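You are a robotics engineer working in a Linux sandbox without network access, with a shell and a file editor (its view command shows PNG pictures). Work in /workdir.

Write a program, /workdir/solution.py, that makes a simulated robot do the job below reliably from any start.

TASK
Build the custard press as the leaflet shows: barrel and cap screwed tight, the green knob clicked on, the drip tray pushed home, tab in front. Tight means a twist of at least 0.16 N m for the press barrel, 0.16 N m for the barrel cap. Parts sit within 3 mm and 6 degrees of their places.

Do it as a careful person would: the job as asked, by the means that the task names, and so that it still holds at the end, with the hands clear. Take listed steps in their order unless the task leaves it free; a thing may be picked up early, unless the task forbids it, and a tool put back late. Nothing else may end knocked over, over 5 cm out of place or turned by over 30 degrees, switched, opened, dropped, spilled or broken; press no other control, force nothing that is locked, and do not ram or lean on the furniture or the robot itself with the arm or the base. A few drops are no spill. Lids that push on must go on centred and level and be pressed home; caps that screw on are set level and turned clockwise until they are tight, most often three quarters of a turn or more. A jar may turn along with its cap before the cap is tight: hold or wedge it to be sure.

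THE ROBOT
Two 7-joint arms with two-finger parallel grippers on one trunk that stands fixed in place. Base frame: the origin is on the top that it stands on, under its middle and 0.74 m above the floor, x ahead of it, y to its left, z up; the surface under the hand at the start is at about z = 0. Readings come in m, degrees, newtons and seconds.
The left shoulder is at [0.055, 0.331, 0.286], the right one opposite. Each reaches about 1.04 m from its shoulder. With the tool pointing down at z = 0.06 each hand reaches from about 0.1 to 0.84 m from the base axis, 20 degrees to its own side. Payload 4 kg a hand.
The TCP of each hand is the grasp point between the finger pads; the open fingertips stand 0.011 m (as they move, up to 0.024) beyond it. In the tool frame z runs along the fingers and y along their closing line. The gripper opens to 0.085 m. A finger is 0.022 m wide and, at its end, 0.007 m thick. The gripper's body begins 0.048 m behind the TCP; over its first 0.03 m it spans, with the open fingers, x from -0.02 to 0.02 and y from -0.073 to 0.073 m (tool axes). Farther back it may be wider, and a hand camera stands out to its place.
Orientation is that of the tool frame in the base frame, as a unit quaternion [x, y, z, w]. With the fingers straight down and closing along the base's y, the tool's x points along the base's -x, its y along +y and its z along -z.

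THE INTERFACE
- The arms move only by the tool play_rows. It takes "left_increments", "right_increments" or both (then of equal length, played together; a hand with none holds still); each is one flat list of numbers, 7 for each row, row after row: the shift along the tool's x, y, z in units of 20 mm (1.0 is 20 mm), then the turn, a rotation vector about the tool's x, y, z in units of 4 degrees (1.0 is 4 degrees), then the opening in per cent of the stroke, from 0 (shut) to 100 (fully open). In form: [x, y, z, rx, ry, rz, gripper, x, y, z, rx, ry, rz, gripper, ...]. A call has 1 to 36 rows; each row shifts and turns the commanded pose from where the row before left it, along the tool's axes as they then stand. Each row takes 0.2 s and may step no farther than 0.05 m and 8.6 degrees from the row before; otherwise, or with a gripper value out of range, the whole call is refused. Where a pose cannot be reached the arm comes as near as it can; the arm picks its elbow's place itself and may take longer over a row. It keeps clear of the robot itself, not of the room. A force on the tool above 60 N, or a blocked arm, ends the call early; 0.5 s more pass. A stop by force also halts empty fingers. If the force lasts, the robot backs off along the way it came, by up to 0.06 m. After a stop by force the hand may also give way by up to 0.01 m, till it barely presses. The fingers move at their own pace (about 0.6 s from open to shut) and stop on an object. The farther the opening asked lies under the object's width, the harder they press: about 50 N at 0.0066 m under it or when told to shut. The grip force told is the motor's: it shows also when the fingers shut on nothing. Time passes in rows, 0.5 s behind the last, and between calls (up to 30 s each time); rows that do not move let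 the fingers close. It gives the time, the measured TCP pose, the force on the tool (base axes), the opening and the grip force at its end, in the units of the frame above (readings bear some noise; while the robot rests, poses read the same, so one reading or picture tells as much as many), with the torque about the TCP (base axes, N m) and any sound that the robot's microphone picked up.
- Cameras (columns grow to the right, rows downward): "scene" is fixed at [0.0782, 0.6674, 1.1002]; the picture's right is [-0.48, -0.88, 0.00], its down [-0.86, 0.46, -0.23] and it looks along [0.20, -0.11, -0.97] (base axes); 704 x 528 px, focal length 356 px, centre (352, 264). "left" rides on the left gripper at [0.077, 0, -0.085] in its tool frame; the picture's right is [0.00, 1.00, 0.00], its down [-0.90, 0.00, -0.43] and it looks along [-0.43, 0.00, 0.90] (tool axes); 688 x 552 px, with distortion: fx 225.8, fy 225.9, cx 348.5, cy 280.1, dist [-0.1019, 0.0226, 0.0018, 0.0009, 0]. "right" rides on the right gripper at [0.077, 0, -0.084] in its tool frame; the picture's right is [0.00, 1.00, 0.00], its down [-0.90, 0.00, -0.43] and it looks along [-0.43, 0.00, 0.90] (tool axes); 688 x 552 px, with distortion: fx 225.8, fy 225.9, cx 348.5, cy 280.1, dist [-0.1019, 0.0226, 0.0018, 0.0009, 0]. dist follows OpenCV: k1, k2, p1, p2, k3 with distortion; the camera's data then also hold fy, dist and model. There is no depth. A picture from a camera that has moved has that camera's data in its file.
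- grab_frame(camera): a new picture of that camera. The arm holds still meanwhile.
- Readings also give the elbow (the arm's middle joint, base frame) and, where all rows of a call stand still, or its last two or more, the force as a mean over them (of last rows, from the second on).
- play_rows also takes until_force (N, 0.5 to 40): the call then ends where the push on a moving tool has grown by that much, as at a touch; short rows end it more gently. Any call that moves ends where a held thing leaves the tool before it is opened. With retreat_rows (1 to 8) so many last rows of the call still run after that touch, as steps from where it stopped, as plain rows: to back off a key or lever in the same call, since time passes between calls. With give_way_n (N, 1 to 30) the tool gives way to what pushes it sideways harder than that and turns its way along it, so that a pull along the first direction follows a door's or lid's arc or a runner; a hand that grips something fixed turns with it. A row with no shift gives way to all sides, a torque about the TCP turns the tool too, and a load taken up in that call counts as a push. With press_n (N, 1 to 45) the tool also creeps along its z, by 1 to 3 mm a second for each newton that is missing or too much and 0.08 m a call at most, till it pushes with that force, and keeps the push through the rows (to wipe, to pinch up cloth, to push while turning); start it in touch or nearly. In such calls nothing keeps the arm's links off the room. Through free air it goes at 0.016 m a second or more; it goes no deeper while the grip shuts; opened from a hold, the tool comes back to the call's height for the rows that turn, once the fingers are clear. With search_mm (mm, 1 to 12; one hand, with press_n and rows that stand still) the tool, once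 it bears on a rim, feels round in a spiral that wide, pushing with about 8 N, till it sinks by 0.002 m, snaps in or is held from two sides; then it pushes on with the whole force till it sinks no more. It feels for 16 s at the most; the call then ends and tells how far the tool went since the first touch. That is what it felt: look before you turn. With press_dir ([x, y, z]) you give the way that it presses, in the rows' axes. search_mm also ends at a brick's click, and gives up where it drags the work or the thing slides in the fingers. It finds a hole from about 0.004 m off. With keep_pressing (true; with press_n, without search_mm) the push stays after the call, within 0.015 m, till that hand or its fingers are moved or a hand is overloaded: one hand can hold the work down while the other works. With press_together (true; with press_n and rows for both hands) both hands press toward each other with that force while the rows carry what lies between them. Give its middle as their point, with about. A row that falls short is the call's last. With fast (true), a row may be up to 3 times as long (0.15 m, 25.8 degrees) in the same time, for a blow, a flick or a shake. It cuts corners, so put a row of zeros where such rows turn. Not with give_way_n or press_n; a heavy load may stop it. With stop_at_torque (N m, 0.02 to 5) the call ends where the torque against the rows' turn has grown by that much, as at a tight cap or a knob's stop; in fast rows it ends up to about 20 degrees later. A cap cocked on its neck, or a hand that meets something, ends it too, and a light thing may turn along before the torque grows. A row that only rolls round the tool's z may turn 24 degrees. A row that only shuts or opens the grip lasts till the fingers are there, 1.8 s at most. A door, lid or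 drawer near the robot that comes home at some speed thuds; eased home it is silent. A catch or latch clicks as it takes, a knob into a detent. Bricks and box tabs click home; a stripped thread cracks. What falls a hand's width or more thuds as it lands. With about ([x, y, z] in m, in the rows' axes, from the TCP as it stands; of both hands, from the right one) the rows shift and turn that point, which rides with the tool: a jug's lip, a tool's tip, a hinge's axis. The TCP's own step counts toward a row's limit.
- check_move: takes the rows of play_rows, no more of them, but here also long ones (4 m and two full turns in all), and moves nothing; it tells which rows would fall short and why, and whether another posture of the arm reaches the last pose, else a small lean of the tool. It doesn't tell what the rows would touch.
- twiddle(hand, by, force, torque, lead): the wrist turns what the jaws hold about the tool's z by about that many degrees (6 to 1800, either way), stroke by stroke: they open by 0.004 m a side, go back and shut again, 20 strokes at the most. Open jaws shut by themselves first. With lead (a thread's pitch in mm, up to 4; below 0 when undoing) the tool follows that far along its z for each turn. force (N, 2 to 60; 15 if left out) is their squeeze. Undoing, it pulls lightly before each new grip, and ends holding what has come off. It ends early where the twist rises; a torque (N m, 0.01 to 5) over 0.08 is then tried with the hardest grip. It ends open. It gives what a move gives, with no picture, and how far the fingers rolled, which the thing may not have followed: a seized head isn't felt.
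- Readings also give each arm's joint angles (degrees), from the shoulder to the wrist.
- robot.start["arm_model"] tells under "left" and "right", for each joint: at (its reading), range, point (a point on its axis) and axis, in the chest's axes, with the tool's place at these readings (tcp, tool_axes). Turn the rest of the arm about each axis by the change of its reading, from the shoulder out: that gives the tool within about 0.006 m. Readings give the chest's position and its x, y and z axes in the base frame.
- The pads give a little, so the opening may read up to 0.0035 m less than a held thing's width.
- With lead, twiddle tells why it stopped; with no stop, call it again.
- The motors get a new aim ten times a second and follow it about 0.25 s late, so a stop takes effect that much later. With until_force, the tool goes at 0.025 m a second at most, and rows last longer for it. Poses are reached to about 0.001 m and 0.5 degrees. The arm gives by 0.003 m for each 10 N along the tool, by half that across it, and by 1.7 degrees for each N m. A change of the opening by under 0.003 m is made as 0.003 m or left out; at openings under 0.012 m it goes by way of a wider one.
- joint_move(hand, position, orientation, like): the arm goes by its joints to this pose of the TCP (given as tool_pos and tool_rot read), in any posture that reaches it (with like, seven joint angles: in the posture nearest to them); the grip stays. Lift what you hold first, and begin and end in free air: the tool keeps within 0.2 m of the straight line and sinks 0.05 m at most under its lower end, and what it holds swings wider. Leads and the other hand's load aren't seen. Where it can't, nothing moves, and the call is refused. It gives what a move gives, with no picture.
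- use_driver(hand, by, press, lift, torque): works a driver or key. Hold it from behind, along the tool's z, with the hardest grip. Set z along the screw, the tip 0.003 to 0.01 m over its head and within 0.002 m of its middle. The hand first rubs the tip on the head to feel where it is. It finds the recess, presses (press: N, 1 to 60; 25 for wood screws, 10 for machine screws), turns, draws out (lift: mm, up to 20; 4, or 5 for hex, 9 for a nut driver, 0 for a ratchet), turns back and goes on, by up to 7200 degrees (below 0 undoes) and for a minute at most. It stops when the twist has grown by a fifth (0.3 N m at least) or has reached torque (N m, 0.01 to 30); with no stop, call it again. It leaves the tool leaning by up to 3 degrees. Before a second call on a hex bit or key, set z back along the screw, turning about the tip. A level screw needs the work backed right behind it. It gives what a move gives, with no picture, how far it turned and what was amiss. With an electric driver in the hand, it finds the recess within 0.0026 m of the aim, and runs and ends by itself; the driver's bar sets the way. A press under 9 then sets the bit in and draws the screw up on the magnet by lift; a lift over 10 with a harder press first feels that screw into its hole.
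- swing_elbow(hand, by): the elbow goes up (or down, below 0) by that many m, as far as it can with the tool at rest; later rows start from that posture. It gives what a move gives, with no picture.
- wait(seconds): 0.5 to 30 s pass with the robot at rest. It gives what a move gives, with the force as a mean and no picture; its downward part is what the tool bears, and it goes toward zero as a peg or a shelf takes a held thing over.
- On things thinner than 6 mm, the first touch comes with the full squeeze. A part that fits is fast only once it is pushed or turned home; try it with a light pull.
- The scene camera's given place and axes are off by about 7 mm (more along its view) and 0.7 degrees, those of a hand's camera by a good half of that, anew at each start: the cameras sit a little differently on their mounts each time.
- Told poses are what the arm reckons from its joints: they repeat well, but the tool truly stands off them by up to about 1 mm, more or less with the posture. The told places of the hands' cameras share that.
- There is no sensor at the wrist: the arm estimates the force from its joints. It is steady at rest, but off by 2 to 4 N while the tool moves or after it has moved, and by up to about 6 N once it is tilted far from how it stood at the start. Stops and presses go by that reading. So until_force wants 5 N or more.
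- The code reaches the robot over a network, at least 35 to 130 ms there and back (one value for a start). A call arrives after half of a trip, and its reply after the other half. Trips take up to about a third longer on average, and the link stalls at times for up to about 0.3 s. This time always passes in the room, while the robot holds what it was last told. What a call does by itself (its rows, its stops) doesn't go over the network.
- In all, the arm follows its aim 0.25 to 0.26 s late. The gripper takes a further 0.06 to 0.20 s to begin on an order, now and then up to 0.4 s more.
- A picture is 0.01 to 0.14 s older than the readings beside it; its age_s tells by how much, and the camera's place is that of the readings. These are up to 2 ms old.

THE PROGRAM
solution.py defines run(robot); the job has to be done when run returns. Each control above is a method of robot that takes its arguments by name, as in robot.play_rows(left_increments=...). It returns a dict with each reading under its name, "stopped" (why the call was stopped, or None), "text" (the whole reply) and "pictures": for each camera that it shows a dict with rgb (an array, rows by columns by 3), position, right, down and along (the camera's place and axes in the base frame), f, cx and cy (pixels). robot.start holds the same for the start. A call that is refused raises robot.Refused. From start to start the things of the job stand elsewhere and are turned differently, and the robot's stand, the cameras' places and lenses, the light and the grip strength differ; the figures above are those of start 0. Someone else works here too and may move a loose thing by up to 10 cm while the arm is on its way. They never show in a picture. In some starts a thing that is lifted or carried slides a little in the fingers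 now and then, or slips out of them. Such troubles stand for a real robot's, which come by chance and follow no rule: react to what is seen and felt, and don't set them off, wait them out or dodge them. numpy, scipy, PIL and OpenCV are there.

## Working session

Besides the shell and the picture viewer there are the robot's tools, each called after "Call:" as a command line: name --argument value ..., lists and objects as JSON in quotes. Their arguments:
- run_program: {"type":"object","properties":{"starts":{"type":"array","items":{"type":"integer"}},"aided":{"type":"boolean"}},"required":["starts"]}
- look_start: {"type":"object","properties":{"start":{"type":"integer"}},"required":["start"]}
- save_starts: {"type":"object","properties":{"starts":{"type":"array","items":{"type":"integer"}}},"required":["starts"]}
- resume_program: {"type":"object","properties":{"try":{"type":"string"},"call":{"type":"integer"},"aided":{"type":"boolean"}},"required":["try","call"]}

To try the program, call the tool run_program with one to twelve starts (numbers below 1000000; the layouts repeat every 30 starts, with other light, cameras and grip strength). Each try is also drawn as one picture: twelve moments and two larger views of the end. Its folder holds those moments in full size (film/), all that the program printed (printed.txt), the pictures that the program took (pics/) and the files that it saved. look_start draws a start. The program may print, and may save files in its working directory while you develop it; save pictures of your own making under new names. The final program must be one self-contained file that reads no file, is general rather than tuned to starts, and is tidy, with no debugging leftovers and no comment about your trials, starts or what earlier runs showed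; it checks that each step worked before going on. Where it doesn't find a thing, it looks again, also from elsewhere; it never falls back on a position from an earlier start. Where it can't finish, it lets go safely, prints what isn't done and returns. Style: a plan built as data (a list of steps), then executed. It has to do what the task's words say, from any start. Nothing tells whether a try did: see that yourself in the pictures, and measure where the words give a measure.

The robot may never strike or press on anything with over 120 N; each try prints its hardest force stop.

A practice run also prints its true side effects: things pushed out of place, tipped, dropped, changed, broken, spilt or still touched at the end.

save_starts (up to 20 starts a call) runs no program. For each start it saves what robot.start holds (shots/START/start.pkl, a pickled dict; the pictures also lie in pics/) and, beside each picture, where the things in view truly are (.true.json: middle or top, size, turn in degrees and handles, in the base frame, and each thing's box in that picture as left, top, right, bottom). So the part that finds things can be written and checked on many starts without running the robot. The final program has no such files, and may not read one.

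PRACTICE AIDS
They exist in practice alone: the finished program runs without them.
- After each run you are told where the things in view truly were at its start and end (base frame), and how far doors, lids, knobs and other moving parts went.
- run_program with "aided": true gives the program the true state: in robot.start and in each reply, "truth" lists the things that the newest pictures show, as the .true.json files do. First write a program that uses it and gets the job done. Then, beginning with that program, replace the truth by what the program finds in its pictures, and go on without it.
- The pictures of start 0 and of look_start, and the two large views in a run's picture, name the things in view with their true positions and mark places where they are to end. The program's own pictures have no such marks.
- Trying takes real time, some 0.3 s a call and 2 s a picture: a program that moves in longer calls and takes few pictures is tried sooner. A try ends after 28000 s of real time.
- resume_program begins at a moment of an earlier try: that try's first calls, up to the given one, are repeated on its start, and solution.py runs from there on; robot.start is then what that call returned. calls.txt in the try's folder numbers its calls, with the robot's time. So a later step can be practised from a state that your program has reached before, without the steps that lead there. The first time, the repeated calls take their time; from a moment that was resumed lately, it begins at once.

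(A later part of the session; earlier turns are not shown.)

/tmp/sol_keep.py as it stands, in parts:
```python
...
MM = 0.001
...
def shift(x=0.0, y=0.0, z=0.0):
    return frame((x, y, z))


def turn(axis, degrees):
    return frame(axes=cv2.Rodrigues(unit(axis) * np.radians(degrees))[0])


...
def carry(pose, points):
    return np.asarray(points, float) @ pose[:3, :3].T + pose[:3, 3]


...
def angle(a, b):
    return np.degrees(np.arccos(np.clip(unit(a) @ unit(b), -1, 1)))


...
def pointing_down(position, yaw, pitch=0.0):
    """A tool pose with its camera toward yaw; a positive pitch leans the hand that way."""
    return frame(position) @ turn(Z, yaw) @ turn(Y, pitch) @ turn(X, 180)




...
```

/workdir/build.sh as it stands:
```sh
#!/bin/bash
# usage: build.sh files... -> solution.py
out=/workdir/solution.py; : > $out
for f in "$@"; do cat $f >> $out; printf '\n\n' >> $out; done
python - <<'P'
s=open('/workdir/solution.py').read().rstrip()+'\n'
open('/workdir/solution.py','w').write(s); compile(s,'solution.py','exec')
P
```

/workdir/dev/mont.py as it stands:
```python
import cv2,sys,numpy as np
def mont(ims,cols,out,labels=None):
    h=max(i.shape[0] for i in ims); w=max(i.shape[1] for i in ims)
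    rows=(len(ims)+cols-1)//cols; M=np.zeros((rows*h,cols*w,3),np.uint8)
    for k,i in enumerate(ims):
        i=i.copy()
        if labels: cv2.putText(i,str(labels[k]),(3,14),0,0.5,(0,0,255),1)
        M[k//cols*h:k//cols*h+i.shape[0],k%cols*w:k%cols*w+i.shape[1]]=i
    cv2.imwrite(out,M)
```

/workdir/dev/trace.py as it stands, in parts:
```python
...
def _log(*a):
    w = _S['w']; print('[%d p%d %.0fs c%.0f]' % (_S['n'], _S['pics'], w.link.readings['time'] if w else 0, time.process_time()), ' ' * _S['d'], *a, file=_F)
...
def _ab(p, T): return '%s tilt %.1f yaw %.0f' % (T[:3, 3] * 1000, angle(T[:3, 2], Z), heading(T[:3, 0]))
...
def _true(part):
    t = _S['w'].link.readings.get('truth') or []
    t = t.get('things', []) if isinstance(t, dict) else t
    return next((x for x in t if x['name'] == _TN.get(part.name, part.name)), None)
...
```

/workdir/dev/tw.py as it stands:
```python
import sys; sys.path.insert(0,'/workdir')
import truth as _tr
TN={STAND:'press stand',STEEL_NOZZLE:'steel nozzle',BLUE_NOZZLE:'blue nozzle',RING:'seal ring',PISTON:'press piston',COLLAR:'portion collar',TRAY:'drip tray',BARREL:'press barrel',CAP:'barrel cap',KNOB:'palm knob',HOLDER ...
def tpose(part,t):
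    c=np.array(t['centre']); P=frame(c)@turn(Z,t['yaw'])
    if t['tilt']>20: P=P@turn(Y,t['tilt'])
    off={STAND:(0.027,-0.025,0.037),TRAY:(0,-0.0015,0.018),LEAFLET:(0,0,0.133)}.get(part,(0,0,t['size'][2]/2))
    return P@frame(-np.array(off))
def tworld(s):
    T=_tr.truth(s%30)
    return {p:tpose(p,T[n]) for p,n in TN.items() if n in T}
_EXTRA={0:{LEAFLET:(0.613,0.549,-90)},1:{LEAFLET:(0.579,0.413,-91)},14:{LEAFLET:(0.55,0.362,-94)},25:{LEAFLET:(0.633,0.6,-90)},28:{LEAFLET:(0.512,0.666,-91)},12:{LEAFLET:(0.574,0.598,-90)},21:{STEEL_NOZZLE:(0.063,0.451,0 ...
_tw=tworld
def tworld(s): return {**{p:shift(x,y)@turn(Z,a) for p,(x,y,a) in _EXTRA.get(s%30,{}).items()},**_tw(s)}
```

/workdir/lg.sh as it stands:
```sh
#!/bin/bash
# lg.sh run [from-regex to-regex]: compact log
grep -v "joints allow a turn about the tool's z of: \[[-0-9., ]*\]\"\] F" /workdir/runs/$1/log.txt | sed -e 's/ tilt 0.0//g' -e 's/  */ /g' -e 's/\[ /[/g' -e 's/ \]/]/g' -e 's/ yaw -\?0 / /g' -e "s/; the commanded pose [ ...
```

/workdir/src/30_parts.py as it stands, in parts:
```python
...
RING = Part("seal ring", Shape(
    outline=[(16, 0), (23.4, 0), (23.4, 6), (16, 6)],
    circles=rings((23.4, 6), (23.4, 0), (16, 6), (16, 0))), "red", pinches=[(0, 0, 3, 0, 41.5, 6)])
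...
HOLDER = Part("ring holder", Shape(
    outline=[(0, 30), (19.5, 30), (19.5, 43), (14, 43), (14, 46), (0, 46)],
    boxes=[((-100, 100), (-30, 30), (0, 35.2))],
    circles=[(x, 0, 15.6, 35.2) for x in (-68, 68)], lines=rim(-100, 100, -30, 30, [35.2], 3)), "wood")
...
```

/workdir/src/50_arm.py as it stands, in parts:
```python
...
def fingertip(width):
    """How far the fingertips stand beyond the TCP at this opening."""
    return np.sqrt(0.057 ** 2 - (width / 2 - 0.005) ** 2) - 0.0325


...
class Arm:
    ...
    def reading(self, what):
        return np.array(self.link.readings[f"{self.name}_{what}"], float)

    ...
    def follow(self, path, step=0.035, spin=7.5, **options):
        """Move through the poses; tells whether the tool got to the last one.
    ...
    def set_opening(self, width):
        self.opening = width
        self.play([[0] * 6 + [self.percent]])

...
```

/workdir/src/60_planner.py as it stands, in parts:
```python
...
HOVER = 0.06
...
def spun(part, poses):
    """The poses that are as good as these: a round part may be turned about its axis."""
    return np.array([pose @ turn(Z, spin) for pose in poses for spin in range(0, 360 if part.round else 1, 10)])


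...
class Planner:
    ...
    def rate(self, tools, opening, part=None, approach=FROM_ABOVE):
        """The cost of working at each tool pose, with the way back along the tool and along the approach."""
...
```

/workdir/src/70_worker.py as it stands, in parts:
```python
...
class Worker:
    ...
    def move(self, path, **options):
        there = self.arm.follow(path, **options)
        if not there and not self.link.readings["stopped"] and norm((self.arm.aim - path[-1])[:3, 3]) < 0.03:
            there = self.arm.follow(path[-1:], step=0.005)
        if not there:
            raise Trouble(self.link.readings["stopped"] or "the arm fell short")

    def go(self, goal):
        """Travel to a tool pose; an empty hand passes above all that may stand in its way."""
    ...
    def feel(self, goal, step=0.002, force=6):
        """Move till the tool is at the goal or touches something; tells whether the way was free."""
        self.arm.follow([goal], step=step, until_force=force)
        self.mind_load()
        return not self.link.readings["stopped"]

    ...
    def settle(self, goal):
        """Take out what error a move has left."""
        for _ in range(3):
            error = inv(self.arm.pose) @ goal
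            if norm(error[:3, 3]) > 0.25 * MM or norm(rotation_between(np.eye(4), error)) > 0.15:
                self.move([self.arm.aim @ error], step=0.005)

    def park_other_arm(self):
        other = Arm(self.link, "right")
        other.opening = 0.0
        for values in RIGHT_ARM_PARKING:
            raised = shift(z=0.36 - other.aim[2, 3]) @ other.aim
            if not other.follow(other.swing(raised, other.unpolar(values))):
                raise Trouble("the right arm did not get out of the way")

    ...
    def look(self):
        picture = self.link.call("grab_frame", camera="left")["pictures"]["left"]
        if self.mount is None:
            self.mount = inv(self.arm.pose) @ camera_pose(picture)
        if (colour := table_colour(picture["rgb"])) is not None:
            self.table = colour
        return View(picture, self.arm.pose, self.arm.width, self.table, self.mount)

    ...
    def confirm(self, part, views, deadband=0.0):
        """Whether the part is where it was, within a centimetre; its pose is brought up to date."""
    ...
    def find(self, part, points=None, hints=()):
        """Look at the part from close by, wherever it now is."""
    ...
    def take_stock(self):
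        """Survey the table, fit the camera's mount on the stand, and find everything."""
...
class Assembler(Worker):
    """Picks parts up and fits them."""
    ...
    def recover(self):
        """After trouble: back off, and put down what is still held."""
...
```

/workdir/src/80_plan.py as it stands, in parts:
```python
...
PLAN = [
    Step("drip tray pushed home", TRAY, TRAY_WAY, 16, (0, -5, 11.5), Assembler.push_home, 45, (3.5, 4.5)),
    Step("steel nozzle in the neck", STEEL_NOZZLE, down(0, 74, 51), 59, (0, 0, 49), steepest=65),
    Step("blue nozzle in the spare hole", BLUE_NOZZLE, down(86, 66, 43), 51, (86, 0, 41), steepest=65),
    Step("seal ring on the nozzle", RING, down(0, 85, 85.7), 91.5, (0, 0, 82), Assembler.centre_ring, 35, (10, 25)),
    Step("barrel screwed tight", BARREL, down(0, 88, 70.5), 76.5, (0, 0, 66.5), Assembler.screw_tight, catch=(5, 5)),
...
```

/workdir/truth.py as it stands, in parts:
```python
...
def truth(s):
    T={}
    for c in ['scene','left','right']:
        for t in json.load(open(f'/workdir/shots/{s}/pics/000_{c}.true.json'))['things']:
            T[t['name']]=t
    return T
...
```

```bash
cd /workdir && ls runs | tail -8; for r in runs/029* runs/030*; do echo == $r; grep -h "EXP" $r/log.txt | sed -e 's/  */ /g' -e 's/\[ /[/g' | cut -c1-330; done
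```

```text
028_start6
028_start7
028_start8
029_start11
029_start6
030_start11
030_start6
030_start8
== runs/029_start11
[48 p19 117s c43] EXP trouble stopped in row 3 (left hand): the held thing left the tool; the commanded pose is now the measured one
[70 p26 150s c44] EXP trouble stopped in row 2 (left hand): the held thing left the tool; the commanded pose is now the measured one
[86 p31 176s c46] EXP trouble stopped in row 3 (left hand): the held thing left the tool; the commanded pose is now the measured one
[102 p36 196s c47] EXP trouble stopped in row 3 (left hand): the held thing left the tool; the commanded pose is now the measured one
[127 p44 233s c49] EXP 38 0 38 True lean 25 
EXP open [-0.2 1.1 -2.7] t0 w58.3 f0.0
EXP shut [-1.1 0.2 -5.6] t0 w39.1 f2.1
EXP up5 [0.1 0.1 -3.2] t1 w38.7 f1.2
EXP up9 [2.3 -0. 0.4] t1 w38.7 f1.0
EXP shaken [2.9 0. 1.1] t1 w38.7 f1.4
[141 p49 250s c51] EXP trouble stopped in row 3 (left hand): the held thing left the tool; the commanded pose is now the measured one
[171 p58 284s c53] EXP 45 3 36 True lean 25 
EXP open [-2.6 -0.4 -5.3] t0 w58.3 f0.1
EXP shut [-2.4 -0.4 -5.7] t0 w45.6 f1.6
EXP up5 [-2.2 -0.6 -5.2] t0 w45.6 f0.4
EXP up9 [-0.9 -0.2 -2. ] t5 w36.0 f1.5
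EXP shaken [-1.2 0.2 -1.9] t5 w36.0 f1.8
EXP eased [4.3 0.3 10.6] t0 w40.9 f0.1
[185 p63 304s c54] EXP trouble stopped in row 3 (left hand): the held thing left the tool; the commanded pose is now the measured one
== runs/029_start6
[57 p22 129s c42] EXP 41 0 41 True lean 0 
EXP open [-0.4 -0.5 -2.9] t0 w58.5 f0.1
EXP shut [-0.7 0.4 -6.2] t0 w41.6 f6.9
EXP up5 [-0.2 0.5 -6.6] t0 w39.3 f1.4
EXP up9 [-0.5 0.4 -6.1] t0 w39.3 f1.1
EXP shaken [-0.6 0.4 -6.5] t0 w39.3 f1.3
[85 p31 165s c44] EXP 43.5 0 36 True lean 0 
EXP open [0.1 1.4 -3.5] t0 w58.0 f0.1
EXP shut [0.1 0.2 -6. ] t0 w44.5 f1.0
EXP up5 [-0.3 0.2 -3.8] t1 w44.5 f0.1
EXP up9 [-0.2 -2.4 3.2] t0 w35.9 f0.2
EXP shaken [0.6 -3.4 12.8] t0 w35.9 f0.0
EXP eased [0.6 -3.2 13.6] t0 w40.8 f0.1
[112 p44 212s c49] EXP trouble the arm fell short
[140 p57 261s c54] EXP trouble the arm fell short
[171 p71 316s c60] EXP trouble the seal ring is nowhere in sight
[202 p84 375s c66] EXP trouble the arm fell short
[230 p97 426s c73] EXP trouble the arm fell short
[258 p110 476s c78] EXP trouble the arm fell short
== runs/030_start11
[60 p23 117s c33] EXP (44, 3.3, 39.5) True lean 25 shut [-1 0 -6] t0 w45.3 f4.0 | up5*[0 0 -3] t0 w45.0 f1.4 | tight [0 0 -4] t0 w38.7 f0.2 | up30[3 0 5] t1 w38.7 f1.0 | shaken[4 0 4] t0 w38.7 f0.6
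[91 p32 155s c35] EXP (45.5, 3.3, 39.5) True lean 25 shut [-3 0 -6] t1 w45.3 f5.3 | up5*[-2 0 -3] t0 w44.3 f0.9 | tight [-1 0 -4] t0 w40.0 f0.5 | up30[2 0 2] t2 w39.1 f0.7 | shaken[6 0 9] t0 w39.1 f0.0
[95 p34 161s c36] EXP reset from [1.7 3.7 0. ] tilt 0.0 yaw -102
[107 p38 176s c37] EXP trouble the seal ring is not as it was in the fingers
[115 p41 185s c38] EXP reset from [1.3 4.2 0. ] tilt 0.0 yaw -102
[127 p45 199s c39] EXP trouble the seal ring is not as it was in the fingers
[135 p48 208s c40] EXP reset from [2.1 2.9 0. ] tilt 0.0 yaw -102
[184 p62 266s c43] EXP (45.5, 3.3, 39.5) True lean 25 shut [-2 1 -6] t0 w45.9 f0.1 | up5[-1 -1 -3] t0 w45.9 f0.1 | tight [-1 0 -3] t0 w40.9 f1.6 | up30[9 1 18] t0 w40.0 f0.0 | shaken[5 0 10] t0 w40.0 f0.2
[212 p70 303s c45] EXP (41, 3.3, 41) True lean 25 shut [-2 0 -6] t0 w45.9 f21.1 | up5*[-1 0 -5] t0 w41.2 f0.5 | up30[-1 0 -4] t1 w41.2 f0.3 | shaken[-1 0 -3] t1 w41.2 f0.7
[216 p72 309s c46] EXP reset from [1. 4.4 0. ] tilt 0.0 yaw -102
[266 p86 371s c50] EXP (44, 3.3, 39.5) True lean 25 shut [-2 0 -6] t0 w45.3 f49.6 | up5*[-1 0 -3] t0 w44.3 f1.5 | tight [-1 0 -4] t0 w39.7 f1.6 | up30[9 -1 19] t0 w39.1 f0.1 | shaken[6 -1 9] t0 w39.1 f0.1
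[295 p95 408s c52] EXP (45.5, 3.3, 39.5) True lean 25 shut [-5 0 -4] t0 w45.9 f0.0 | up5[-5 0 -3] t0 w46.5 f0.7 | tight [-3 0 0] t0 w39.7 f1.9 | up30[-2 0 0] t1 w39.7 f1.3 | shaken[-2 1 0] t1 w39.7 f0.8
[299 p97 414s c53] EXP reset from [0.2 3.7 0. ] tilt 0.0 yaw -101
[344 p110 468s c55] EXP (41, 3.3, 41) True lean 25 shut [-3 0 -6] t0 w45.6 f20.2 | up5*[-2 -1 -4] t1 w41.2 f0.6 | up30[8 0 19] t0 w40.9 f0.0 | shaken[5 -1 10] t0 w40.9 f0.1
[371 p117 502s c57] EXP wall False lean 25 shut [5 -19 6] t0 w0.0 f40.4 | up5*[7 -19 8] t0 w0.0 f40.3 | up30[18 -19 31] t0 w0.0 f40.1 | shaken[13 -19 22] t0 w0.0 f40.3
[397 p124 537s c59] EXP wall False lean 25 shut [7 -15 5] t2 w0.0 f39.2 | up5[9 -15 7] t0 w0.0 f39.0 | up30[20 -15 31] t0 w0.0 f39.2 | shaken[15 -16 20] t0 w0.0 f39.9
== runs/030_start6
[63 p23 126s c32] EXP (44, 3.3, 39.5) True lean 0 shut [-1 0 -8] t0 w44.7 f1.4 | up5[-1 0 -9] t0 w44.7 f1.1 | tight [-1 0 -4] t0 w39.5 f1.6 | up30[0 0 21] t0 w38.5 f0.0 | shaken[0 -1 10] t0 w38.5 f0.0
[92 p32 160s c34] EXP (45.5, 3.3, 39.5) True lean 0 shut [0 0 -8] t0 w46.0 f0.1 | up5[-1 0 -3] t0 w46.0 f0.1 | tight [0 0 -4] t0 w38.5 f3.7 | up30[0 0 22] t0 w40.3 f0.0 | shaken[1 1 11] t0 w40.3 f0.0
[111 p40 185s c36] EXP (41, 3.3, 41) True lean 0 shut [-1 1 -9] t0 w42.4 f4.1 | up5[0 1 -5] t0 w41.1 f0.6 | up30[0 0 -5] t1 w41.1 f1.8 | shaken[0 0 -4] t2 w41.1 f1.4
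[115 p42 189s c38] EXP reset from [0.9 -3.5 0. ] tilt 0.0 yaw -45
[127 p46 204s c39] EXP trouble the seal ring is not as it was in the fingers
[160 p56 244s c41] EXP (45.5, 3.3, 39.5) True lean 0 shut [-1 0 -8] t0 w45.2 f0.1 | up5[0 0 -7] t3 w45.5 f0.7 | tight [0 0 -4] t0 w39.5 f1.7 | up30[0 1 1] t1 w38.7 f1.3 | shaken[-1 0 1] t1 w38.7 f1.4
[164 p58 248s c41] EXP reset from [-1.4 -5.7 0. ] tilt 0.0 yaw -45
[209 p71 307s c45] EXP (41, 3.3, 41) True lean 12 shut [0 1 -9] t11 w45.5 f22.0 | up5*[0 0 -8] t10 w40.3 f0.5 | up30[0 0 -8] t10 w40.3 f1.2 | shaken[0 1 -8] t10 w40.3 f1.2
[213 p73 312s c46] EXP reset from [-1.2 2.6 0.8] tilt 10.1 yaw -44
[224 p76 327s c47] EXP trouble stopped in row 3 (left hand): the held thing left the tool; the commanded pose is now the measured one
[236 p80 342s c49] EXP reset from [1.9 3.6 0.8] tilt 15.2 yaw -45
[247 p83 356s c49] EXP trouble stopped in row 3 (left hand): the held thing left the tool; the commanded pose is now the measured one
[260 p87 375s c51] EXP reset from [3.8 8.7 2.3] tilt 12.5 yaw -45
[271 p90 391s c52] EXP trouble stopped in row 5 (left hand): the held thing left the tool; the commanded pose is now the measured one
[279 p93 400s c54] EXP reset from [4. 9.1 -0.3] tilt 15.9 yaw -44
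[288 p95 412s c54] EXP trouble the fingers did not close on the seal ring
[294 p97 419s c55] EXP reset from [3.4 7.9 -0.8] tilt 18.9 yaw -44
[305 p100 433s c56] EXP trouble stopped in row 3 (left hand): the held thing left the tool; the commanded pose is now the measured one
== runs/030_start8
[58 p23 112s c35] EXP (44, 3.3, 39.5) True lean 0 shut [0 0 -8] t0 w45.1 f1.4 | up5[0 0 -6] t1 w44.7 f0.5 | tight [0 0 -3] t0 w40.7 f3.5 | up30[-1 0 -4] t1 w39.9 f1.8 | shaken[0 0 -4] t0 w39.9 f1.7
[85 p32 142s c37] EXP (45.5, 3.3, 39.5) True lean 0 shut [-1 0 -9] t1 w46.0 f0.5 | up5[0 0 -10] t1 w46.0 f0.0 | tight [0 0 -5] t0 w39.7 f1.7 | up30[-1 0 -5] t0 w39.7 f1.4 | shaken[0 0 -4] t0 w39.7 f0.8
[111 p40 179s c38] EXP (41, 3.3, 41) True lean 0 shut [0 0 -9] t0 w42.4 f1.6 | up5[0 0 -10] t0 w41.6 f0.7 | up30[0 0 -9] t0 w41.6 f0.9 | shaken[0 0 -9] t0 w41.6 f0.8
[138 p49 209s c40] EXP (44, 3.3, 39.5) True lean 0 shut [0 0 -9] t0 w44.3 f0.2 | up5[0 0 -9] t0 w44.3 f0.3 | tight [0 0 -6] t4 w39.9 f1.7 | up30[1 0 -6] t4 w39.9 f1.7 | shaken[0 0 -6] t4 w39.9 f1.5
[165 p58 241s c41] EXP (45.5, 3.3, 39.5) True lean 0 shut [1 0 -9] t0 w45.6 f0.2 | up5[0 -1 -7] t0 w45.6 f0.6 | tight [0 0 -5] t0 w39.9 f1.4 | up30[0 0 -5] t0 w39.9 f1.5 | shaken[1 0 -4] t0 w39.9 f1.5
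[190 p66 269s c43] EXP (41, 3.3, 41) True lean 0 shut [1 0 -9] t1 w41.6 f0.4 | up5[1 0 -10] t1 w41.6 f0.9 | up30[0 0 -10] t1 w41.6 f1.0 | shaken[0 0 -10] t1 w41.6 f0.9
[217 p75 302s c45] EXP (44, 3.3, 39.5) True lean 0 shut [-1 0 -8] t0 w44.3 f0.6 | up5[-1 0 -9] t0 w44.3 f0.8 | tight [0 0 -6] t1 w39.9 f1.4 | up30[1 0 -5] t1 w39.9 f1.1 | shaken[0 -1 -5] t1 w39.9 f0.9
[244 p84 332s c47] EXP (45.5, 3.3, 39.5) True lean 0 shut [0 0 -9] t0 w46.0 f0.0 | up5[1 0 -4] t0 w46.0 f0.1 | tight [0 0 -5] t0 w40.3 f1.5 | up30[0 -1 -5] t1 w40.3 f1.1 | shaken[1 0 -6] t1 w40.3 f1.1
[269 p92 360s c48] EXP (41, 3.3, 41) True lean 0 shut [0 0 -9] t0 w42.8 f2.2 | up5[1 0 -9] t0 w41.6 f1.2 | up30[0 0 -8] t0 w41.6 f1.5 | shaken[0 1 -9] t0 w41.6 f1.1
[295 p99 396s c50] EXP wall True lean 0 shut [1 -18 0] t0 w10.5 f45.1 | up5[1 -17 0] t0 w10.5 f44.7 | up30[1 -17 -1] t0 w10.5 f43.9 | shaken[1 -17 -1] t0 w10.5 f44.8
[321 p106 426s c52] EXP wall False lean 0 shut [0 -18 0] t0 w10.5 f44.9 | up5[1 -17 0] t0 w10.5 f44.5 | up30[0 -18 1] t0 w10.5 f44.9 | shaken[1 -17 0] t1 w10.5 f45.5
```

```bash
cd /workdir && cat truth.py; python - <<'P'
import truth,numpy as np
for s in range(30):
    t=truth.truth(s)
    d={x['name']:x for x in (t if isinstance(t,list) else t.values())} if not isinstance(t,dict) else t
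    r=d.get('seal ring'); st=d.get('press stand')
    if s==0: print(list(d.keys())); print(r)
    sh=np.array([0.055,0.331])
    f=lambda x: '%s r%.2f b%.0f'%(np.round(x['centre'],3),np.hypot(*(np.array(x['centre'][:2])-sh)),np.degrees(np.arctan2(*(np.array(x['centre'][:2])-sh)[::-1]))) if x else None
    print(s,f(r),f(st))
P
```

```text
import json,pickle
names=['press stand','steel nozzle','blue nozzle','seal ring','press piston','portion collar','drip tray','press barrel','barrel cap','palm knob']
def truth(s):
    T={}
    for c in ['scene','left','right']:
        for t in json.load(open(f'/workdir/shots/{s}/pics/000_{c}.true.json'))['things']:
            T[t['name']]=t
    return T
def start(s): return pickle.load(open(f'/workdir/shots/{s}/start.pkl','rb'))
['press stand', 'steel nozzle', 'blue nozzle', 'seal ring', 'press piston', 'portion collar', 'drip tray', 'press barrel', 'barrel cap', 'palm knob', 'brown egg', 'lifting knob', 'long sleeve', 'short sleeve']
{'name': 'seal ring', 'centre': [0.235, 0.815, 0.046], 'size': [0.047, 0.047, 0.006], 'yaw': 90.0, 'tilt': 0, 'foot_top_z': [0.043, 0.049]}
0 [0.235 0.815 0.046] r0.52 b70 [0.395 0.535 0.037] r0.40 b31
1 [0.235 0.715 0.046] r0.42 b65 [0.245 0.473 0.037] r0.24 b37
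2 [0.469 0.413 0.046] r0.42 b11 [0.329 0.243 0.037] r0.29 b-18
3 [0.127 0.776 0.046] r0.45 b81 [0.277 0.597 0.037] r0.35 b50
4 [0.238 0.705 0.046] r0.42 b64 [0.4   0.493 0.037] r0.38 b25
5 [0.4   0.482 0.046] r0.38 b24 [0.406 0.182 0.037] r0.38 b-23
6 [0.46  0.41  0.046] r0.41 b11 [0.279 0.306 0.037] r0.23 b-6
7 [0.169 0.495 0.046] r0.20 b55 [0.343 0.32  0.037] r0.29 b-2
8 [0.11  0.687 0.046] r0.36 b81 [0.286 0.505 0.037] r0.29 b37
9 [0.39  0.439 0.046] r0.35 b18 [0.448 0.136 0.037] r0.44 b-26
10 [0.436 0.448 0.046] r0.40 b17 [0.365 0.186 0.037] r0.34 b-25
11 [0.199 0.405 0.046] r0.16 b27 [0.405 0.14  0.037] r0.40 b-29
12 [0.213 0.855 0.046] r0.55 b73 [0.231 0.592 0.037] r0.31 b56
13 [0.472 0.433 0.046] r0.43 b14 [0.368 0.185 0.037] r0.35 b-25
14 [0.171 0.667 0.046] r0.36 b71 [0.235 0.463 0.037] r0.22 b36
15 [0.456 0.453 0.046] r0.42 b17 [0.369 0.201 0.037] r0.34 b-22
16 [0.418 0.432 0.046] r0.38 b16 [0.326 0.209 0.037] r0.30 b-24
17 [0.475 0.428 0.046] r0.43 b13 [0.33  0.224 0.037] r0.30 b-21
18 [0.365 0.471 0.046] r0.34 b24 [0.365 0.191 0.037] r0.34 b-24
19 [0.168 0.406 0.046] r0.14 b34 [0.325 0.143 0.037] r0.33 b-35
20 [0.231 0.627 0.046] r0.34 b59 [0.41  0.386 0.037] r0.36 b9
21 [0.242 0.507 0.046] r0.26 b43 [0.407 0.208 0.037] r0.37 b-19
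22 [0.478 0.412 0.046] r0.43 b11 [0.311 0.22  0.037] r0.28 b-23
23 [0.46  0.41  0.046] r0.41 b11 [0.439 0.132 0.037] r0.43 b-27
24 [0.448 0.419 0.046] r0.40 b13 [0.343 0.206 0.037] r0.31 b-23
25 [0.16  0.76  0.046] r0.44 b76 [0.44  0.547 0.037] r0.44 b29
26 [0.452 0.453 0.046] r0.42 b17 [0.373 0.206 0.037] r0.34 b-21
27 [0.317 0.457 0.046] r0.29 b26 [0.336 0.217 0.037] r0.30 b-22
28 [0.232 0.802 0.046] r0.50 b69 [0.279 0.578 0.037] r0.33 b48
29 [0.49  0.441 0.046] r0.45 b14 [0.275 0.288 0.037] r0.22 b-11
```

```bash
cd /workdir && cat dev/lib.py; cat src/10_geometry.py | sed -n 1,80p; ./lg.sh 028_start6 "assemble blue" "assemble seal" | cut -c1-200 | head -40
```

```text
import sys,pickle,glob,time,os; sys.path.insert(0,'/workdir/dev'); os.environ['OMP_NUM_THREADS']=os.environ['OPENBLAS_NUM_THREADS']='1'
from mont import mont
for f in sorted(glob.glob('/workdir/src/[1-8]*.py')): exec(compile(open(f).read(),f,'exec'))
exec(open('/workdir/dev/tw.py').read())
cv2.setNumThreads(1)
np.set_printoptions(precision=1,suppress=True,linewidth=170)
BYNAME={p.name:p for p in TN}
def records(run):
    out=[]
    with open(f'/workdir/runs/{run}/views.pkl','rb') as f:
        while True:
            try: out.append(pickle.load(f))
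            except (EOFError,pickle.UnpicklingError): break
    if norm(out[0]['mount'][:3,3])<0.02:
        Ms=[inv(r['tool'])@camera_pose(r['pic']) for r in out[:14]]; M=Ms[0]@nudge(np.mean([np.r_[(inv(Ms[0])@m)[:3,3],rotation_between(Ms[0],m)] for m in Ms],0))
        for r in out: r['mount']=M@r['mount']
    return out
def mk(r,mount=None):
    v=View({**r['pic'],'rgb':cv2.imdecode(r['pic']['rgb'],1)},r['tool'],r['width'],r['table'],r['mount'] if mount is None else mount)
    v.poses={BYNAME[n]:T for n,T in r['poses'].items()}; v.load=r['load'] and (BYNAME[r['load'][0]],r['load'][1]); v.n=r['n']; v.seated=r['seated']
    return v
def load(run,idx=None):
    R=records(run); m=R[-1]['mount']
    return [mk(R[i],m) for i in (range(len(R)) if idx is None else idx)]
def ab(T): return '%s tilt %.1f yaw %.0f' % (T[:3, 3] * 1000, angle(T[:3, 2], Z), heading(T[:3, 0]))
PAL=dict(table=(60,90,60),cream=(230,220,150),grey=(170,170,190),paper=(255,255,255),black=(40,40,90),wood=(150,100,50),red=(255,0,0),orange=(255,150,0),green=(0,255,0),blue=(0,80,255))
def labimg(v):
    im=np.zeros(v.rgb.shape,np.uint8); im[v.labels>0]=(120,0,120)
    for n,c in PAL.items(): im[v.labels&BIT[n]>0]=c[::-1]
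    im[v.labels==0]=v.rgb[v.labels==0][:,::-1]//2+20
    return im
def overlay(v,items,zoom=1,crop=None,solids=()):
    lo,hi=np.array([0,0]),np.array(v.rgb.shape[1::-1]); U=[np.zeros((0,2))]
    for p,T in items: U.append(v.marks(p.shape,T,[(q.shape,W) for q,W in items if q is not p]+list(solids))[1])
    U=np.vstack(U)
    if isinstance(crop,tuple): lo,hi=np.array(crop[:2]),np.array(crop[2:])
    elif crop and len(U): lo=np.maximum(U.min(0)-crop,0).astype(int); hi=(U.max(0)+crop).astype(int)
    im=cv2.resize(v.rgb[lo[1]:hi[1],lo[0]:hi[0],::-1],None,fx=zoom,fy=zoom,interpolation=cv2.INTER_CUBIC)
    for u in (U-lo+0.5)*zoom-0.5: cv2.circle(im,tuple(np.round(u).astype(int)),1 if zoom>1 else 0,(255,0,255),-1)
    return im
def known(v): return list(v.poses.items())+([(v.load[0],v.tool@v.load[1])] if v.load else [])
def survey_of(run):
    """(views of the first survey, truth poses)"""
    s=int(run.split('start')[1])
    if os.path.exists(f'/workdir/runs/{run}/views.pkl'):
        R=[]
        with open(f'/workdir/runs/{run}/views.pkl','rb') as f:
            for _ in range(10): R.append(pickle.load(f))
        return [mk(r,inv(R[0]['tool'])@camera_pose(R[0]['pic'])) for r in R],tworld(s)
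    V=[]
    for d in pickle.load(open(f'/workdir/runs/{run}/shots.pkl','rb')):
        if d['cam']!='left': continue
        st=d['state']; tool=frame(st['left_tool_pos'],Rotation.from_quat(st['left_tool_rot']).as_matrix()); c=table_colour(d['pic']['rgb'])
        V.append(View(d['pic'],tool,st['left_gripper_width'],c if c is not None else V[-1].table,inv(V[0].tool)@V[0].pose if V else inv(tool)@camera_pose(d['pic'])))
    return V[:10],tworld(s)
class FakeArm: shoulder=np.array([0.06,0.33,0.286])
def offline(W=None):
    w=Assembler.__new__(Assembler); w.arm=FakeArm; w.poses,w.seated,w.lost,w.guides={},{},{},{}; w.planner=Planner(w.arm,w.poses); w.load=None; w.mount=np.eye(4); return w
import contextlib
import copy
import itertools
import re
from collections import namedtuple
from functools import cached_property

import cv2
import numpy as np
from numpy.linalg import inv, norm
from scipy.spatial.transform import Rotation

# ----------------------------------------------------------------------------
# Geometry. Poses are 4 x 4 matrices; lengths are in m and angles in degrees.
# ----------------------------------------------------------------------------

MM = 0.001
X, Y, Z = np.eye(3)


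def unit(v):
    v = np.asarray(v, float)
    return v / np.maximum(norm(v, axis=-1, keepdims=True), 1e-12)


def frame(position=(0, 0, 0), axes=np.eye(3)):
    pose = np.eye(4)
    pose[:3, :3], pose[:3, 3] = axes, position
    return pose


def shift(x=0.0, y=0.0, z=0.0):
    return frame((x, y, z))


def turn(axis, degrees):
    return frame(axes=cv2.Rodrigues(unit(axis) * np.radians(degrees))[0])


def nudge(six):
    """The pose for a shift (m) and a rotation vector (degrees)."""
    return frame(six[:3], cv2.Rodrigues(np.radians(np.asarray(six[3:], float)))[0])


def carry(pose, points):
    return np.asarray(points, float) @ pose[:3, :3].T + pose[:3, 3]


def heading(v):
    return np.degrees(np.arctan2(v[1], v[0]))


def toward(degrees):
    return np.array([np.cos(np.radians(degrees)), np.sin(np.radians(degrees)), 0.0])


def wrap(degrees):
    return (degrees + 180) % 360 - 180


def angle(a, b):
    return np.degrees(np.arccos(np.clip(unit(a) @ unit(b), -1, 1)))


def rotation_between(a, b):
    """The rotation vector (degrees, in the axes of a) that turns pose a into pose b."""
    return Rotation.from_matrix(a[:3, :3].T @ b[:3, :3]).as_rotvec(degrees=True)


def between(a, b, share):
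    pose = a @ nudge([0, 0, 0, *(rotation_between(a, b) * share)])
    pose[:3, 3] = a[:3, 3] + share * (b[:3, 3] - a[:3, 3])
    return pose


def pointing_down(position, yaw, pitch=0.0):
    """A tool pose with its camera toward yaw; a positive pitch leans the hand that way."""
    return frame(position) @ turn(Z, yaw) @ turn(Y, pitch) @ turn(X, 180)
[104 p35 214s] assemble blue nozzle
[104 p35 214s] find blue nozzle
[108 p37 220s] sightings blue nozzle -> 0.72 [364.9 452.7 0.] | 0.17 [351.5 427.8 6.8] tilt 58.0 yaw 63
[108 p37 220s] locate blue nozzle -> True [364.9 452.7 0.] yaw 0
[108 p37 220s] pick blue nozzle
[118 p40 234s] grasp blue nozzle -> cost 5.3 lean 15/15 w 46.8 held [8.3 0. 44.3]
[120 p41 236s] inspect -> q 0.85 took [-0. -0. 0.] p0.0 at [56.5 -192.6 31.] tilt 0.1 ERR [-0.5 -0.1 -0.9] tilt 0
[120 p41 236s] insert blue nozzle
[120 p41 236s] !! insert the blue nozzle cannot be fitted in this grip
[120 p41 236s] !! assemble the blue nozzle cannot be fitted in this grip
[120 p41 236s] recover 
[121 p41 238s] set_down 
[123 p42 239s] inspect -> q 0.85 took [-0. 0. 0.] p0.0 at [57.1 -191.5 59.1] ERR [-0.7 -0.6 -0.9] tilt 0
[126 p42 246s] . play_rows {'until_force': 6} ["stopped in row 7: FORCE's line, as far along as the tool got"] F [-0.6 0.2 1.2]
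[128 p42 249s] assemble blue nozzle
[128 p42 249s] find blue nozzle
[132 p44 255s] sightings blue nozzle -> 0.73 [365.3 453.4 0.] | 0.17 [352.4 427.5 6.8] tilt 58.0 yaw 64
[132 p44 255s] locate blue nozzle -> True [365.3 453.4 0.] yaw -0
[132 p44 255s] pick blue nozzle
[142 p47 269s] grasp blue nozzle -> cost 5.3 lean 15/15 w 46.8 held [8.6 0.4 45.1]
[144 p48 272s] inspect -> q 0.86 took [-0. -0. 0.] p0.0 at [56. -192.9 30.5] ERR [-0.8 0.1 -0.3] tilt 0
[144 p48 272s] insert blue nozzle
[146 p49 274s] inspect -> q 0.82 took [-0. 0. 0.] p-0.0 at [85.5 0.4 96.1] ERR [-0.6 -0. 0.1] tilt 0
[148 p50 276s] inspect -> q 0.81 took [0. 0. -0.] p0.0 at [85.7 -0.4 71.1] ERR [-0.4 0.1 -0.] tilt 0
[151 p50 282s] . play_rows {'until_force': 6} ["stopped in row 14: FORCE's line, as far along as the tool got"] F [-0.7 -1. 0.7]
[151 p50 282s] insert blue nozzle -> [85.7 0.1 44.5]
[152 p50 286s] press -> [85.2 -0.5 44.4] tilt 0.3
[159 p52 294s] check blue nozzle q 0.68 [85.6 -0.5 40.6] q 0.69 [85.3 -0.6 40.6] tilt 0.7 MB 217
[159 p52 294s] assemble seal ring
```

```bash
cd /workdir && cat > dev/x3.py <<'E'
def run(robot):
    w = Assembler(robot); w.park_other_arm(); w.take_stock(); step = PLAN[3]; arm = w.arm
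    def ring():
        v = w.look(); t = _true(RING)
        if not t: return 'unseen'
        return '%s t%s w%.1f f%.0f' % (np.round(carry(inv(arm.pose), t['centre']) * 1000 - [0, 0, fingertip(arm.width) * 1000], 1), t['tilt'], arm.width * 1000, arm.reading('grasp_force'))
    def mv(path, step):
        n = 0
        while not arm.follow(path, step=step) and n < 2: n += 1; path = path[-1:]
        return '*' * n
    def holds(kind, lean, z):
        if kind == 'roll':
            return [shift(0, 11.6 * MM, z * MM) @ turn(X, -lean) @ shift(y=0.0055) @ pointing_down((0, 0, fingertip(0.011)), yaw) for yaw in (0, 180)]
        x0 = min(11, 1.35 / np.tan(np.radians(lean) + 1e-6)); y0 = (np.sqrt(256 - x0 ** 2) + 23.4) / 2
        return [pointing_down(np.array([s * x0, y0, z]) * MM, 0, s * lean) @ shift(x=-s * 0.011, z=-fingertip(0.011)) for s in (1, -1)]
    for kind, least, z in [('roll', 0, 2.7), ('roll', 20, 2.7), ('roll', 0, 3.5), ('roll', 10, 2.7), ('pitch', 15, 2.7), ('roll', 0, 2.0), ('pitch', 20, 2.7), ('roll', 25, 2.7), ('pitch', 10, 2.7), ('roll', 0, 2.7)]:
        try:
            w.find(RING)
            for lean in range(least, 40, 2):
                picks = np.vstack([spun(RING, [w.poses[RING]]) @ h for h in holds(kind, lean, z)])
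                costs = w.planner.rate(shift(z=0.002) @ picks, 0.019, RING)
                if np.isfinite(costs.min()): break
            pick = picks[costs.argmin()]; hold = inv(w.poses[RING]) @ pick
            arm.opening = 0.019; w.go(pick @ shift(z=-HOVER)); w.confirm(RING, [w.look()])
            pick = w.poses[RING] @ hold
            w.move([pick @ shift(z=-HOVER)], step=0.005)
            ok = w.feel(pick @ shift(z=-0.008), step=0.005, force=9); w.confirm(RING, [w.look()]); pick = w.poses[RING] @ hold
            w.settle(pick @ shift(z=-0.008)); w.move([pick], step=0.002)
            out = ['from ' + _ab(RING, inv(w.poses[HOLDER]) @ w.poses[RING]), 'open ' + ring() + ' F%s' % arm.reading('ft_force')]
            arm.set_opening(0); out.append('shut ' + ring() + ' F%s' % arm.reading('ft_force'))
            s = mv([shift(z=0.007) @ pick, shift(z=0.03) @ pick], 0.005); up = shift(z=0.08) @ pick; out.append('up30' + s + ring())
            s = mv([up, shift(x=0.05) @ up, shift(y=0.05) @ up, up, shift(z=0.02) @ pick], 0.045); out.append('shaken' + s + ring())
            w.settle(shift(z=0.02) @ pick); mv([shift(z=0.002) @ pick], 0.003); arm.set_opening(0.021); mv([arm.aim @ shift(z=-HOVER)], 0.012)
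            _log('EXP', kind, z, ok, 'lean %.0f' % angle(pick[:3, 2], -Z), ' | '.join(out))
        except Trouble as e:
            _log('EXP trouble', e); w.recover()
E
./build.sh src/[1-8]0*.py dev/trace.py dev/x3.py
```

```text
(no output)
```

Call:
run_program --starts '[11,19,6]' --aided true

```text
start 11: the program ran to its end; ended at 410 s after 298 calls; force stops 0; side effects: none; picture: runs/031_start11/film.png
truly, at the start (base frame, m): press stand middle [0.405, 0.14, 0.037], turned 8.0 degrees; steel nozzle middle [0.461, 0.561, 0.018], turned 98.0 degrees; blue nozzle middle [0.361, 0.596, 0.018], turned 57.0 degrees; seal ring middle [0.199, 0.405, 0.046], turned 102.0 degrees; press piston middle [0.321, -0.047, 0.062], turned 56.0 degrees; portion collar middle [0.332, 0.288, 0.01], turned 33.0 degrees; drip tray middle [0.134, 0.152, 0.018], turned -122.0 degrees; press barrel middle [0.193, 0.03, 0.048], turned 82.0 degrees; barrel cap middle [0.442, 0.401, 0.009], turned 121.0 degrees; palm knob middle [0.364, 0.503, 0.016], turned -90.0 degrees; nozzle holder middle [0.199, 0.405, 0.023], turned -78.0 degrees; short sleeve middle [0.255, -0.177, 0.015], turned 90.0 degrees; custard press leaflet middle [0.625, 0.295, 0.133], turned -90.0 degrees; lifting knob middle [0.32, -0.22, 0.018], turned 90.0 degrees; long sleeve middle [0.255, -0.24, 0.03], turned 90.0 degrees; brown egg middle [0.314, -0.316, 0.036], turned 90.0 degrees
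truly, at the end (base frame, m): press stand middle [0.405, 0.14, 0.037], turned 8.0 degrees; steel nozzle middle [0.461, 0.561, 0.018], turned 98.0 degrees; blue nozzle middle [0.361, 0.596, 0.018], turned 57.0 degrees; seal ring middle [0.211, 0.389, 0.046], turned 128.0 degrees; press piston middle [0.321, -0.047, 0.062], turned 56.0 degrees; portion collar middle [0.332, 0.288, 0.01], turned 33.0 degrees; drip tray middle [0.134, 0.152, 0.018], turned -122.0 degrees; press barrel middle [0.193, 0.03, 0.048], turned 82.0 degrees; barrel cap middle [0.442, 0.401, 0.009], turned 121.0 degrees; palm knob middle [0.364, 0.503, 0.016], turned -90.0 degrees; nozzle holder middle [0.209, 0.392, 0.023], turned -79.0 degrees; custard press leaflet middle [0.625, 0.295, 0.133], turned -90.0 degrees; small cracker sandwich middle [0.26, 0.79, 0.011], turned -85.0 degrees
truly, parts that move: pink snack box right inner wall turns from 90 (shut) to 0 (open) degrees: 0 at the start, 0 to 0 on the way, 0 at the end; pink snack box right wall top turns from 90 (shut) to 0 (open) degrees: 0 at the start, 0 to 0 on the way, 0 at the end

start 19: the program ran to its end; ended at 408 s after 300 calls; force stops 1, the hardest at 72 N; side effects: none; picture: runs/031_start19/film.png
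truly, at the start (base frame, m): press stand middle [0.325, 0.143, 0.037], turned 175.0 degrees; steel nozzle middle [0.06, 0.227, 0.018], turned -85.0 degrees; blue nozzle middle [0.269, 0.436, 0.018], turned -98.0 degrees; seal ring middle [0.168, 0.406, 0.046], turned 98.0 degrees; press piston middle [0.257, -0.184, 0.062], turned 62.0 degrees; portion collar middle [0.413, 0.007, 0.01], turned 133.0 degrees; drip tray middle [0.194, -0.024, 0.018], turned -108.0 degrees; press barrel middle [0.074, -0.125, 0.048], turned 123.0 degrees; barrel cap middle [0.371, 0.288, 0.009], turned 68.0 degrees; palm knob middle [0.379, 0.385, 0.016], turned 117.0 degrees; custard press leaflet middle [0.565, 0.177, 0.133], turned -94.0 degrees; custard pot middle [0.305, 0.64, 0.015], turned -90.0 degrees; nozzle holder middle [0.168, 0.406, 0.023], turned -82.0 degrees
truly, at the end (base frame, m): press stand middle [0.325, 0.143, 0.037], turned 175.0 degrees; steel nozzle middle [0.06, 0.227, 0.018], turned -85.0 degrees; blue nozzle middle [0.269, 0.436, 0.018], turned -98.0 degrees; seal ring middle [0.177, 0.404, 0.046], turned 141.0 degrees; press piston middle [0.257, -0.184, 0.062], turned 62.0 degrees; portion collar middle [0.413, 0.007, 0.01], turned 133.0 degrees; drip tray middle [0.194, -0.024, 0.018], turned -108.0 degrees; press barrel middle [0.074, -0.125, 0.048], turned 123.0 degrees; barrel cap middle [0.371, 0.288, 0.009], turned 68.0 degrees; palm knob middle [0.379, 0.385, 0.016], turned 117.0 degrees; nozzle holder middle [0.17, 0.396, 0.023], turned -80.0 degrees; small cracker sandwich middle [0.21, 0.64, 0.011], turned -85.0 degrees; custard pot middle [0.305, 0.64, 0.015], turned -90.0 degrees; fried spring roll middle [0.095, 0.64, 0.012], turned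 -6.0 degrees; pink snack box right inner wall middle [0.152, 0.75, 0.001], turned to 0.0 degrees (shut 90.0, open 0.0); pink snack box right wall top middle [0.152, 0.782, 0.001], turned to 0.0 degrees (shut 90.0, open 0.0)
truly, parts that move: pink snack box right inner wall turns from 90 (shut) to 0 (open) degrees: 0 at the start, 0 to 0 on the way, 0 at the end; pink snack box right wall top turns from 90 (shut) to 0 (open) degrees: 0 at the start, 0 to 0 on the way, 0 at the end; pink snack box right outer wall turns from 90 (shut) to 0 (open) degrees: -0 at the start, -0 to -0 on the way, -0 at the end; pink snack box right front ear turns from 90 (shut) to 0 (open) degrees: -0 at the start, -0 to -0 on the way, -0 at the end

start 6: the program ran to its end; ended at 418 s after 297 calls; force stops 0; side effects: none; picture: runs/031_start6/film.png
truly, at the start (base frame, m): press stand middle [0.279, 0.306, 0.037], turned 140.0 degrees; steel nozzle middle [0.623, 0.34, 0.018], turned -38.0 degrees; blue nozzle middle [0.365, 0.452, 0.018], turned -135.0 degrees; seal ring middle [0.46, 0.41, 0.046], turned 45.0 degrees; press piston middle [0.475, 0.124, 0.062], turned 175.0 degrees; portion collar middle [0.414, 0.196, 0.01], turned -167.0 degrees; drip tray middle [0.171, 0.151, 0.018], turned -116.0 degrees; press barrel middle [0.202, 0.034, 0.048], turned 36.0 degrees; barrel cap middle [0.487, 0.302, 0.009], turned -139.0 degrees; palm knob middle [0.551, 0.214, 0.016], turned -151.0 degrees; nozzle holder middle [0.46, 0.41, 0.023], turned -135.0 degrees; custard press leaflet middle [0.596, 0.007, 0.133], turned -131.0 degrees; fried spring roll middle [0.591, 0.668, 0.012], turned -51.0 degrees; small cracker sandwich middle [0.672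, 0.587, 0.011], turned -130.0 degrees; custard pot middle [0.739, 0.52, 0.015], turned -135.0 degrees; pink snack box right inner wall middle [0.709, 0.705, 0.001], turned to 0.0 degrees (shut 90.0, open 0.0)
truly, at the end (base frame, m): press stand middle [0.279, 0.306, 0.037], turned 140.0 degrees; steel nozzle middle [0.623, 0.34, 0.018], turned -38.0 degrees; blue nozzle middle [0.365, 0.452, 0.018], turned -135.0 degrees; seal ring middle [0.471, 0.411, 0.046], turned 99.0 degrees; press piston middle [0.475, 0.124, 0.062], turned 175.0 degrees; portion collar middle [0.414, 0.196, 0.01], turned -167.0 degrees; drip tray middle [0.171, 0.151, 0.018], turned -116.0 degrees; press barrel middle [0.202, 0.034, 0.048], turned 36.0 degrees; barrel cap middle [0.487, 0.302, 0.009], turned -139.0 degrees; palm knob middle [0.551, 0.214, 0.016], turned -151.0 degrees; nozzle holder middle [0.467, 0.402, 0.023], turned -134.0 degrees; fried spring roll middle [0.591, 0.668, 0.012], turned -51.0 degrees; custard pot middle [0.739, 0.52, 0.015], turned -135.0 degrees; brown egg middle [-0.072, -0.233, 0.036], turned 45.0 degrees; brown egg middle [-0.12, -0.281, 0.036], turned 45.0 degrees; brown egg middle [-0.12, -0.185, 0.036], turned 45.0 degrees
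truly, parts that move: pink snack box right inner wall turns from 90 (shut) to 0 (open) degrees: 0 at the start, 0 to 0 on the way, 0 at the end; pink snack box right wall top turns from 90 (shut) to 0 (open) degrees: 0 at the start, 0 to 0 on the way, 0 at the end
```

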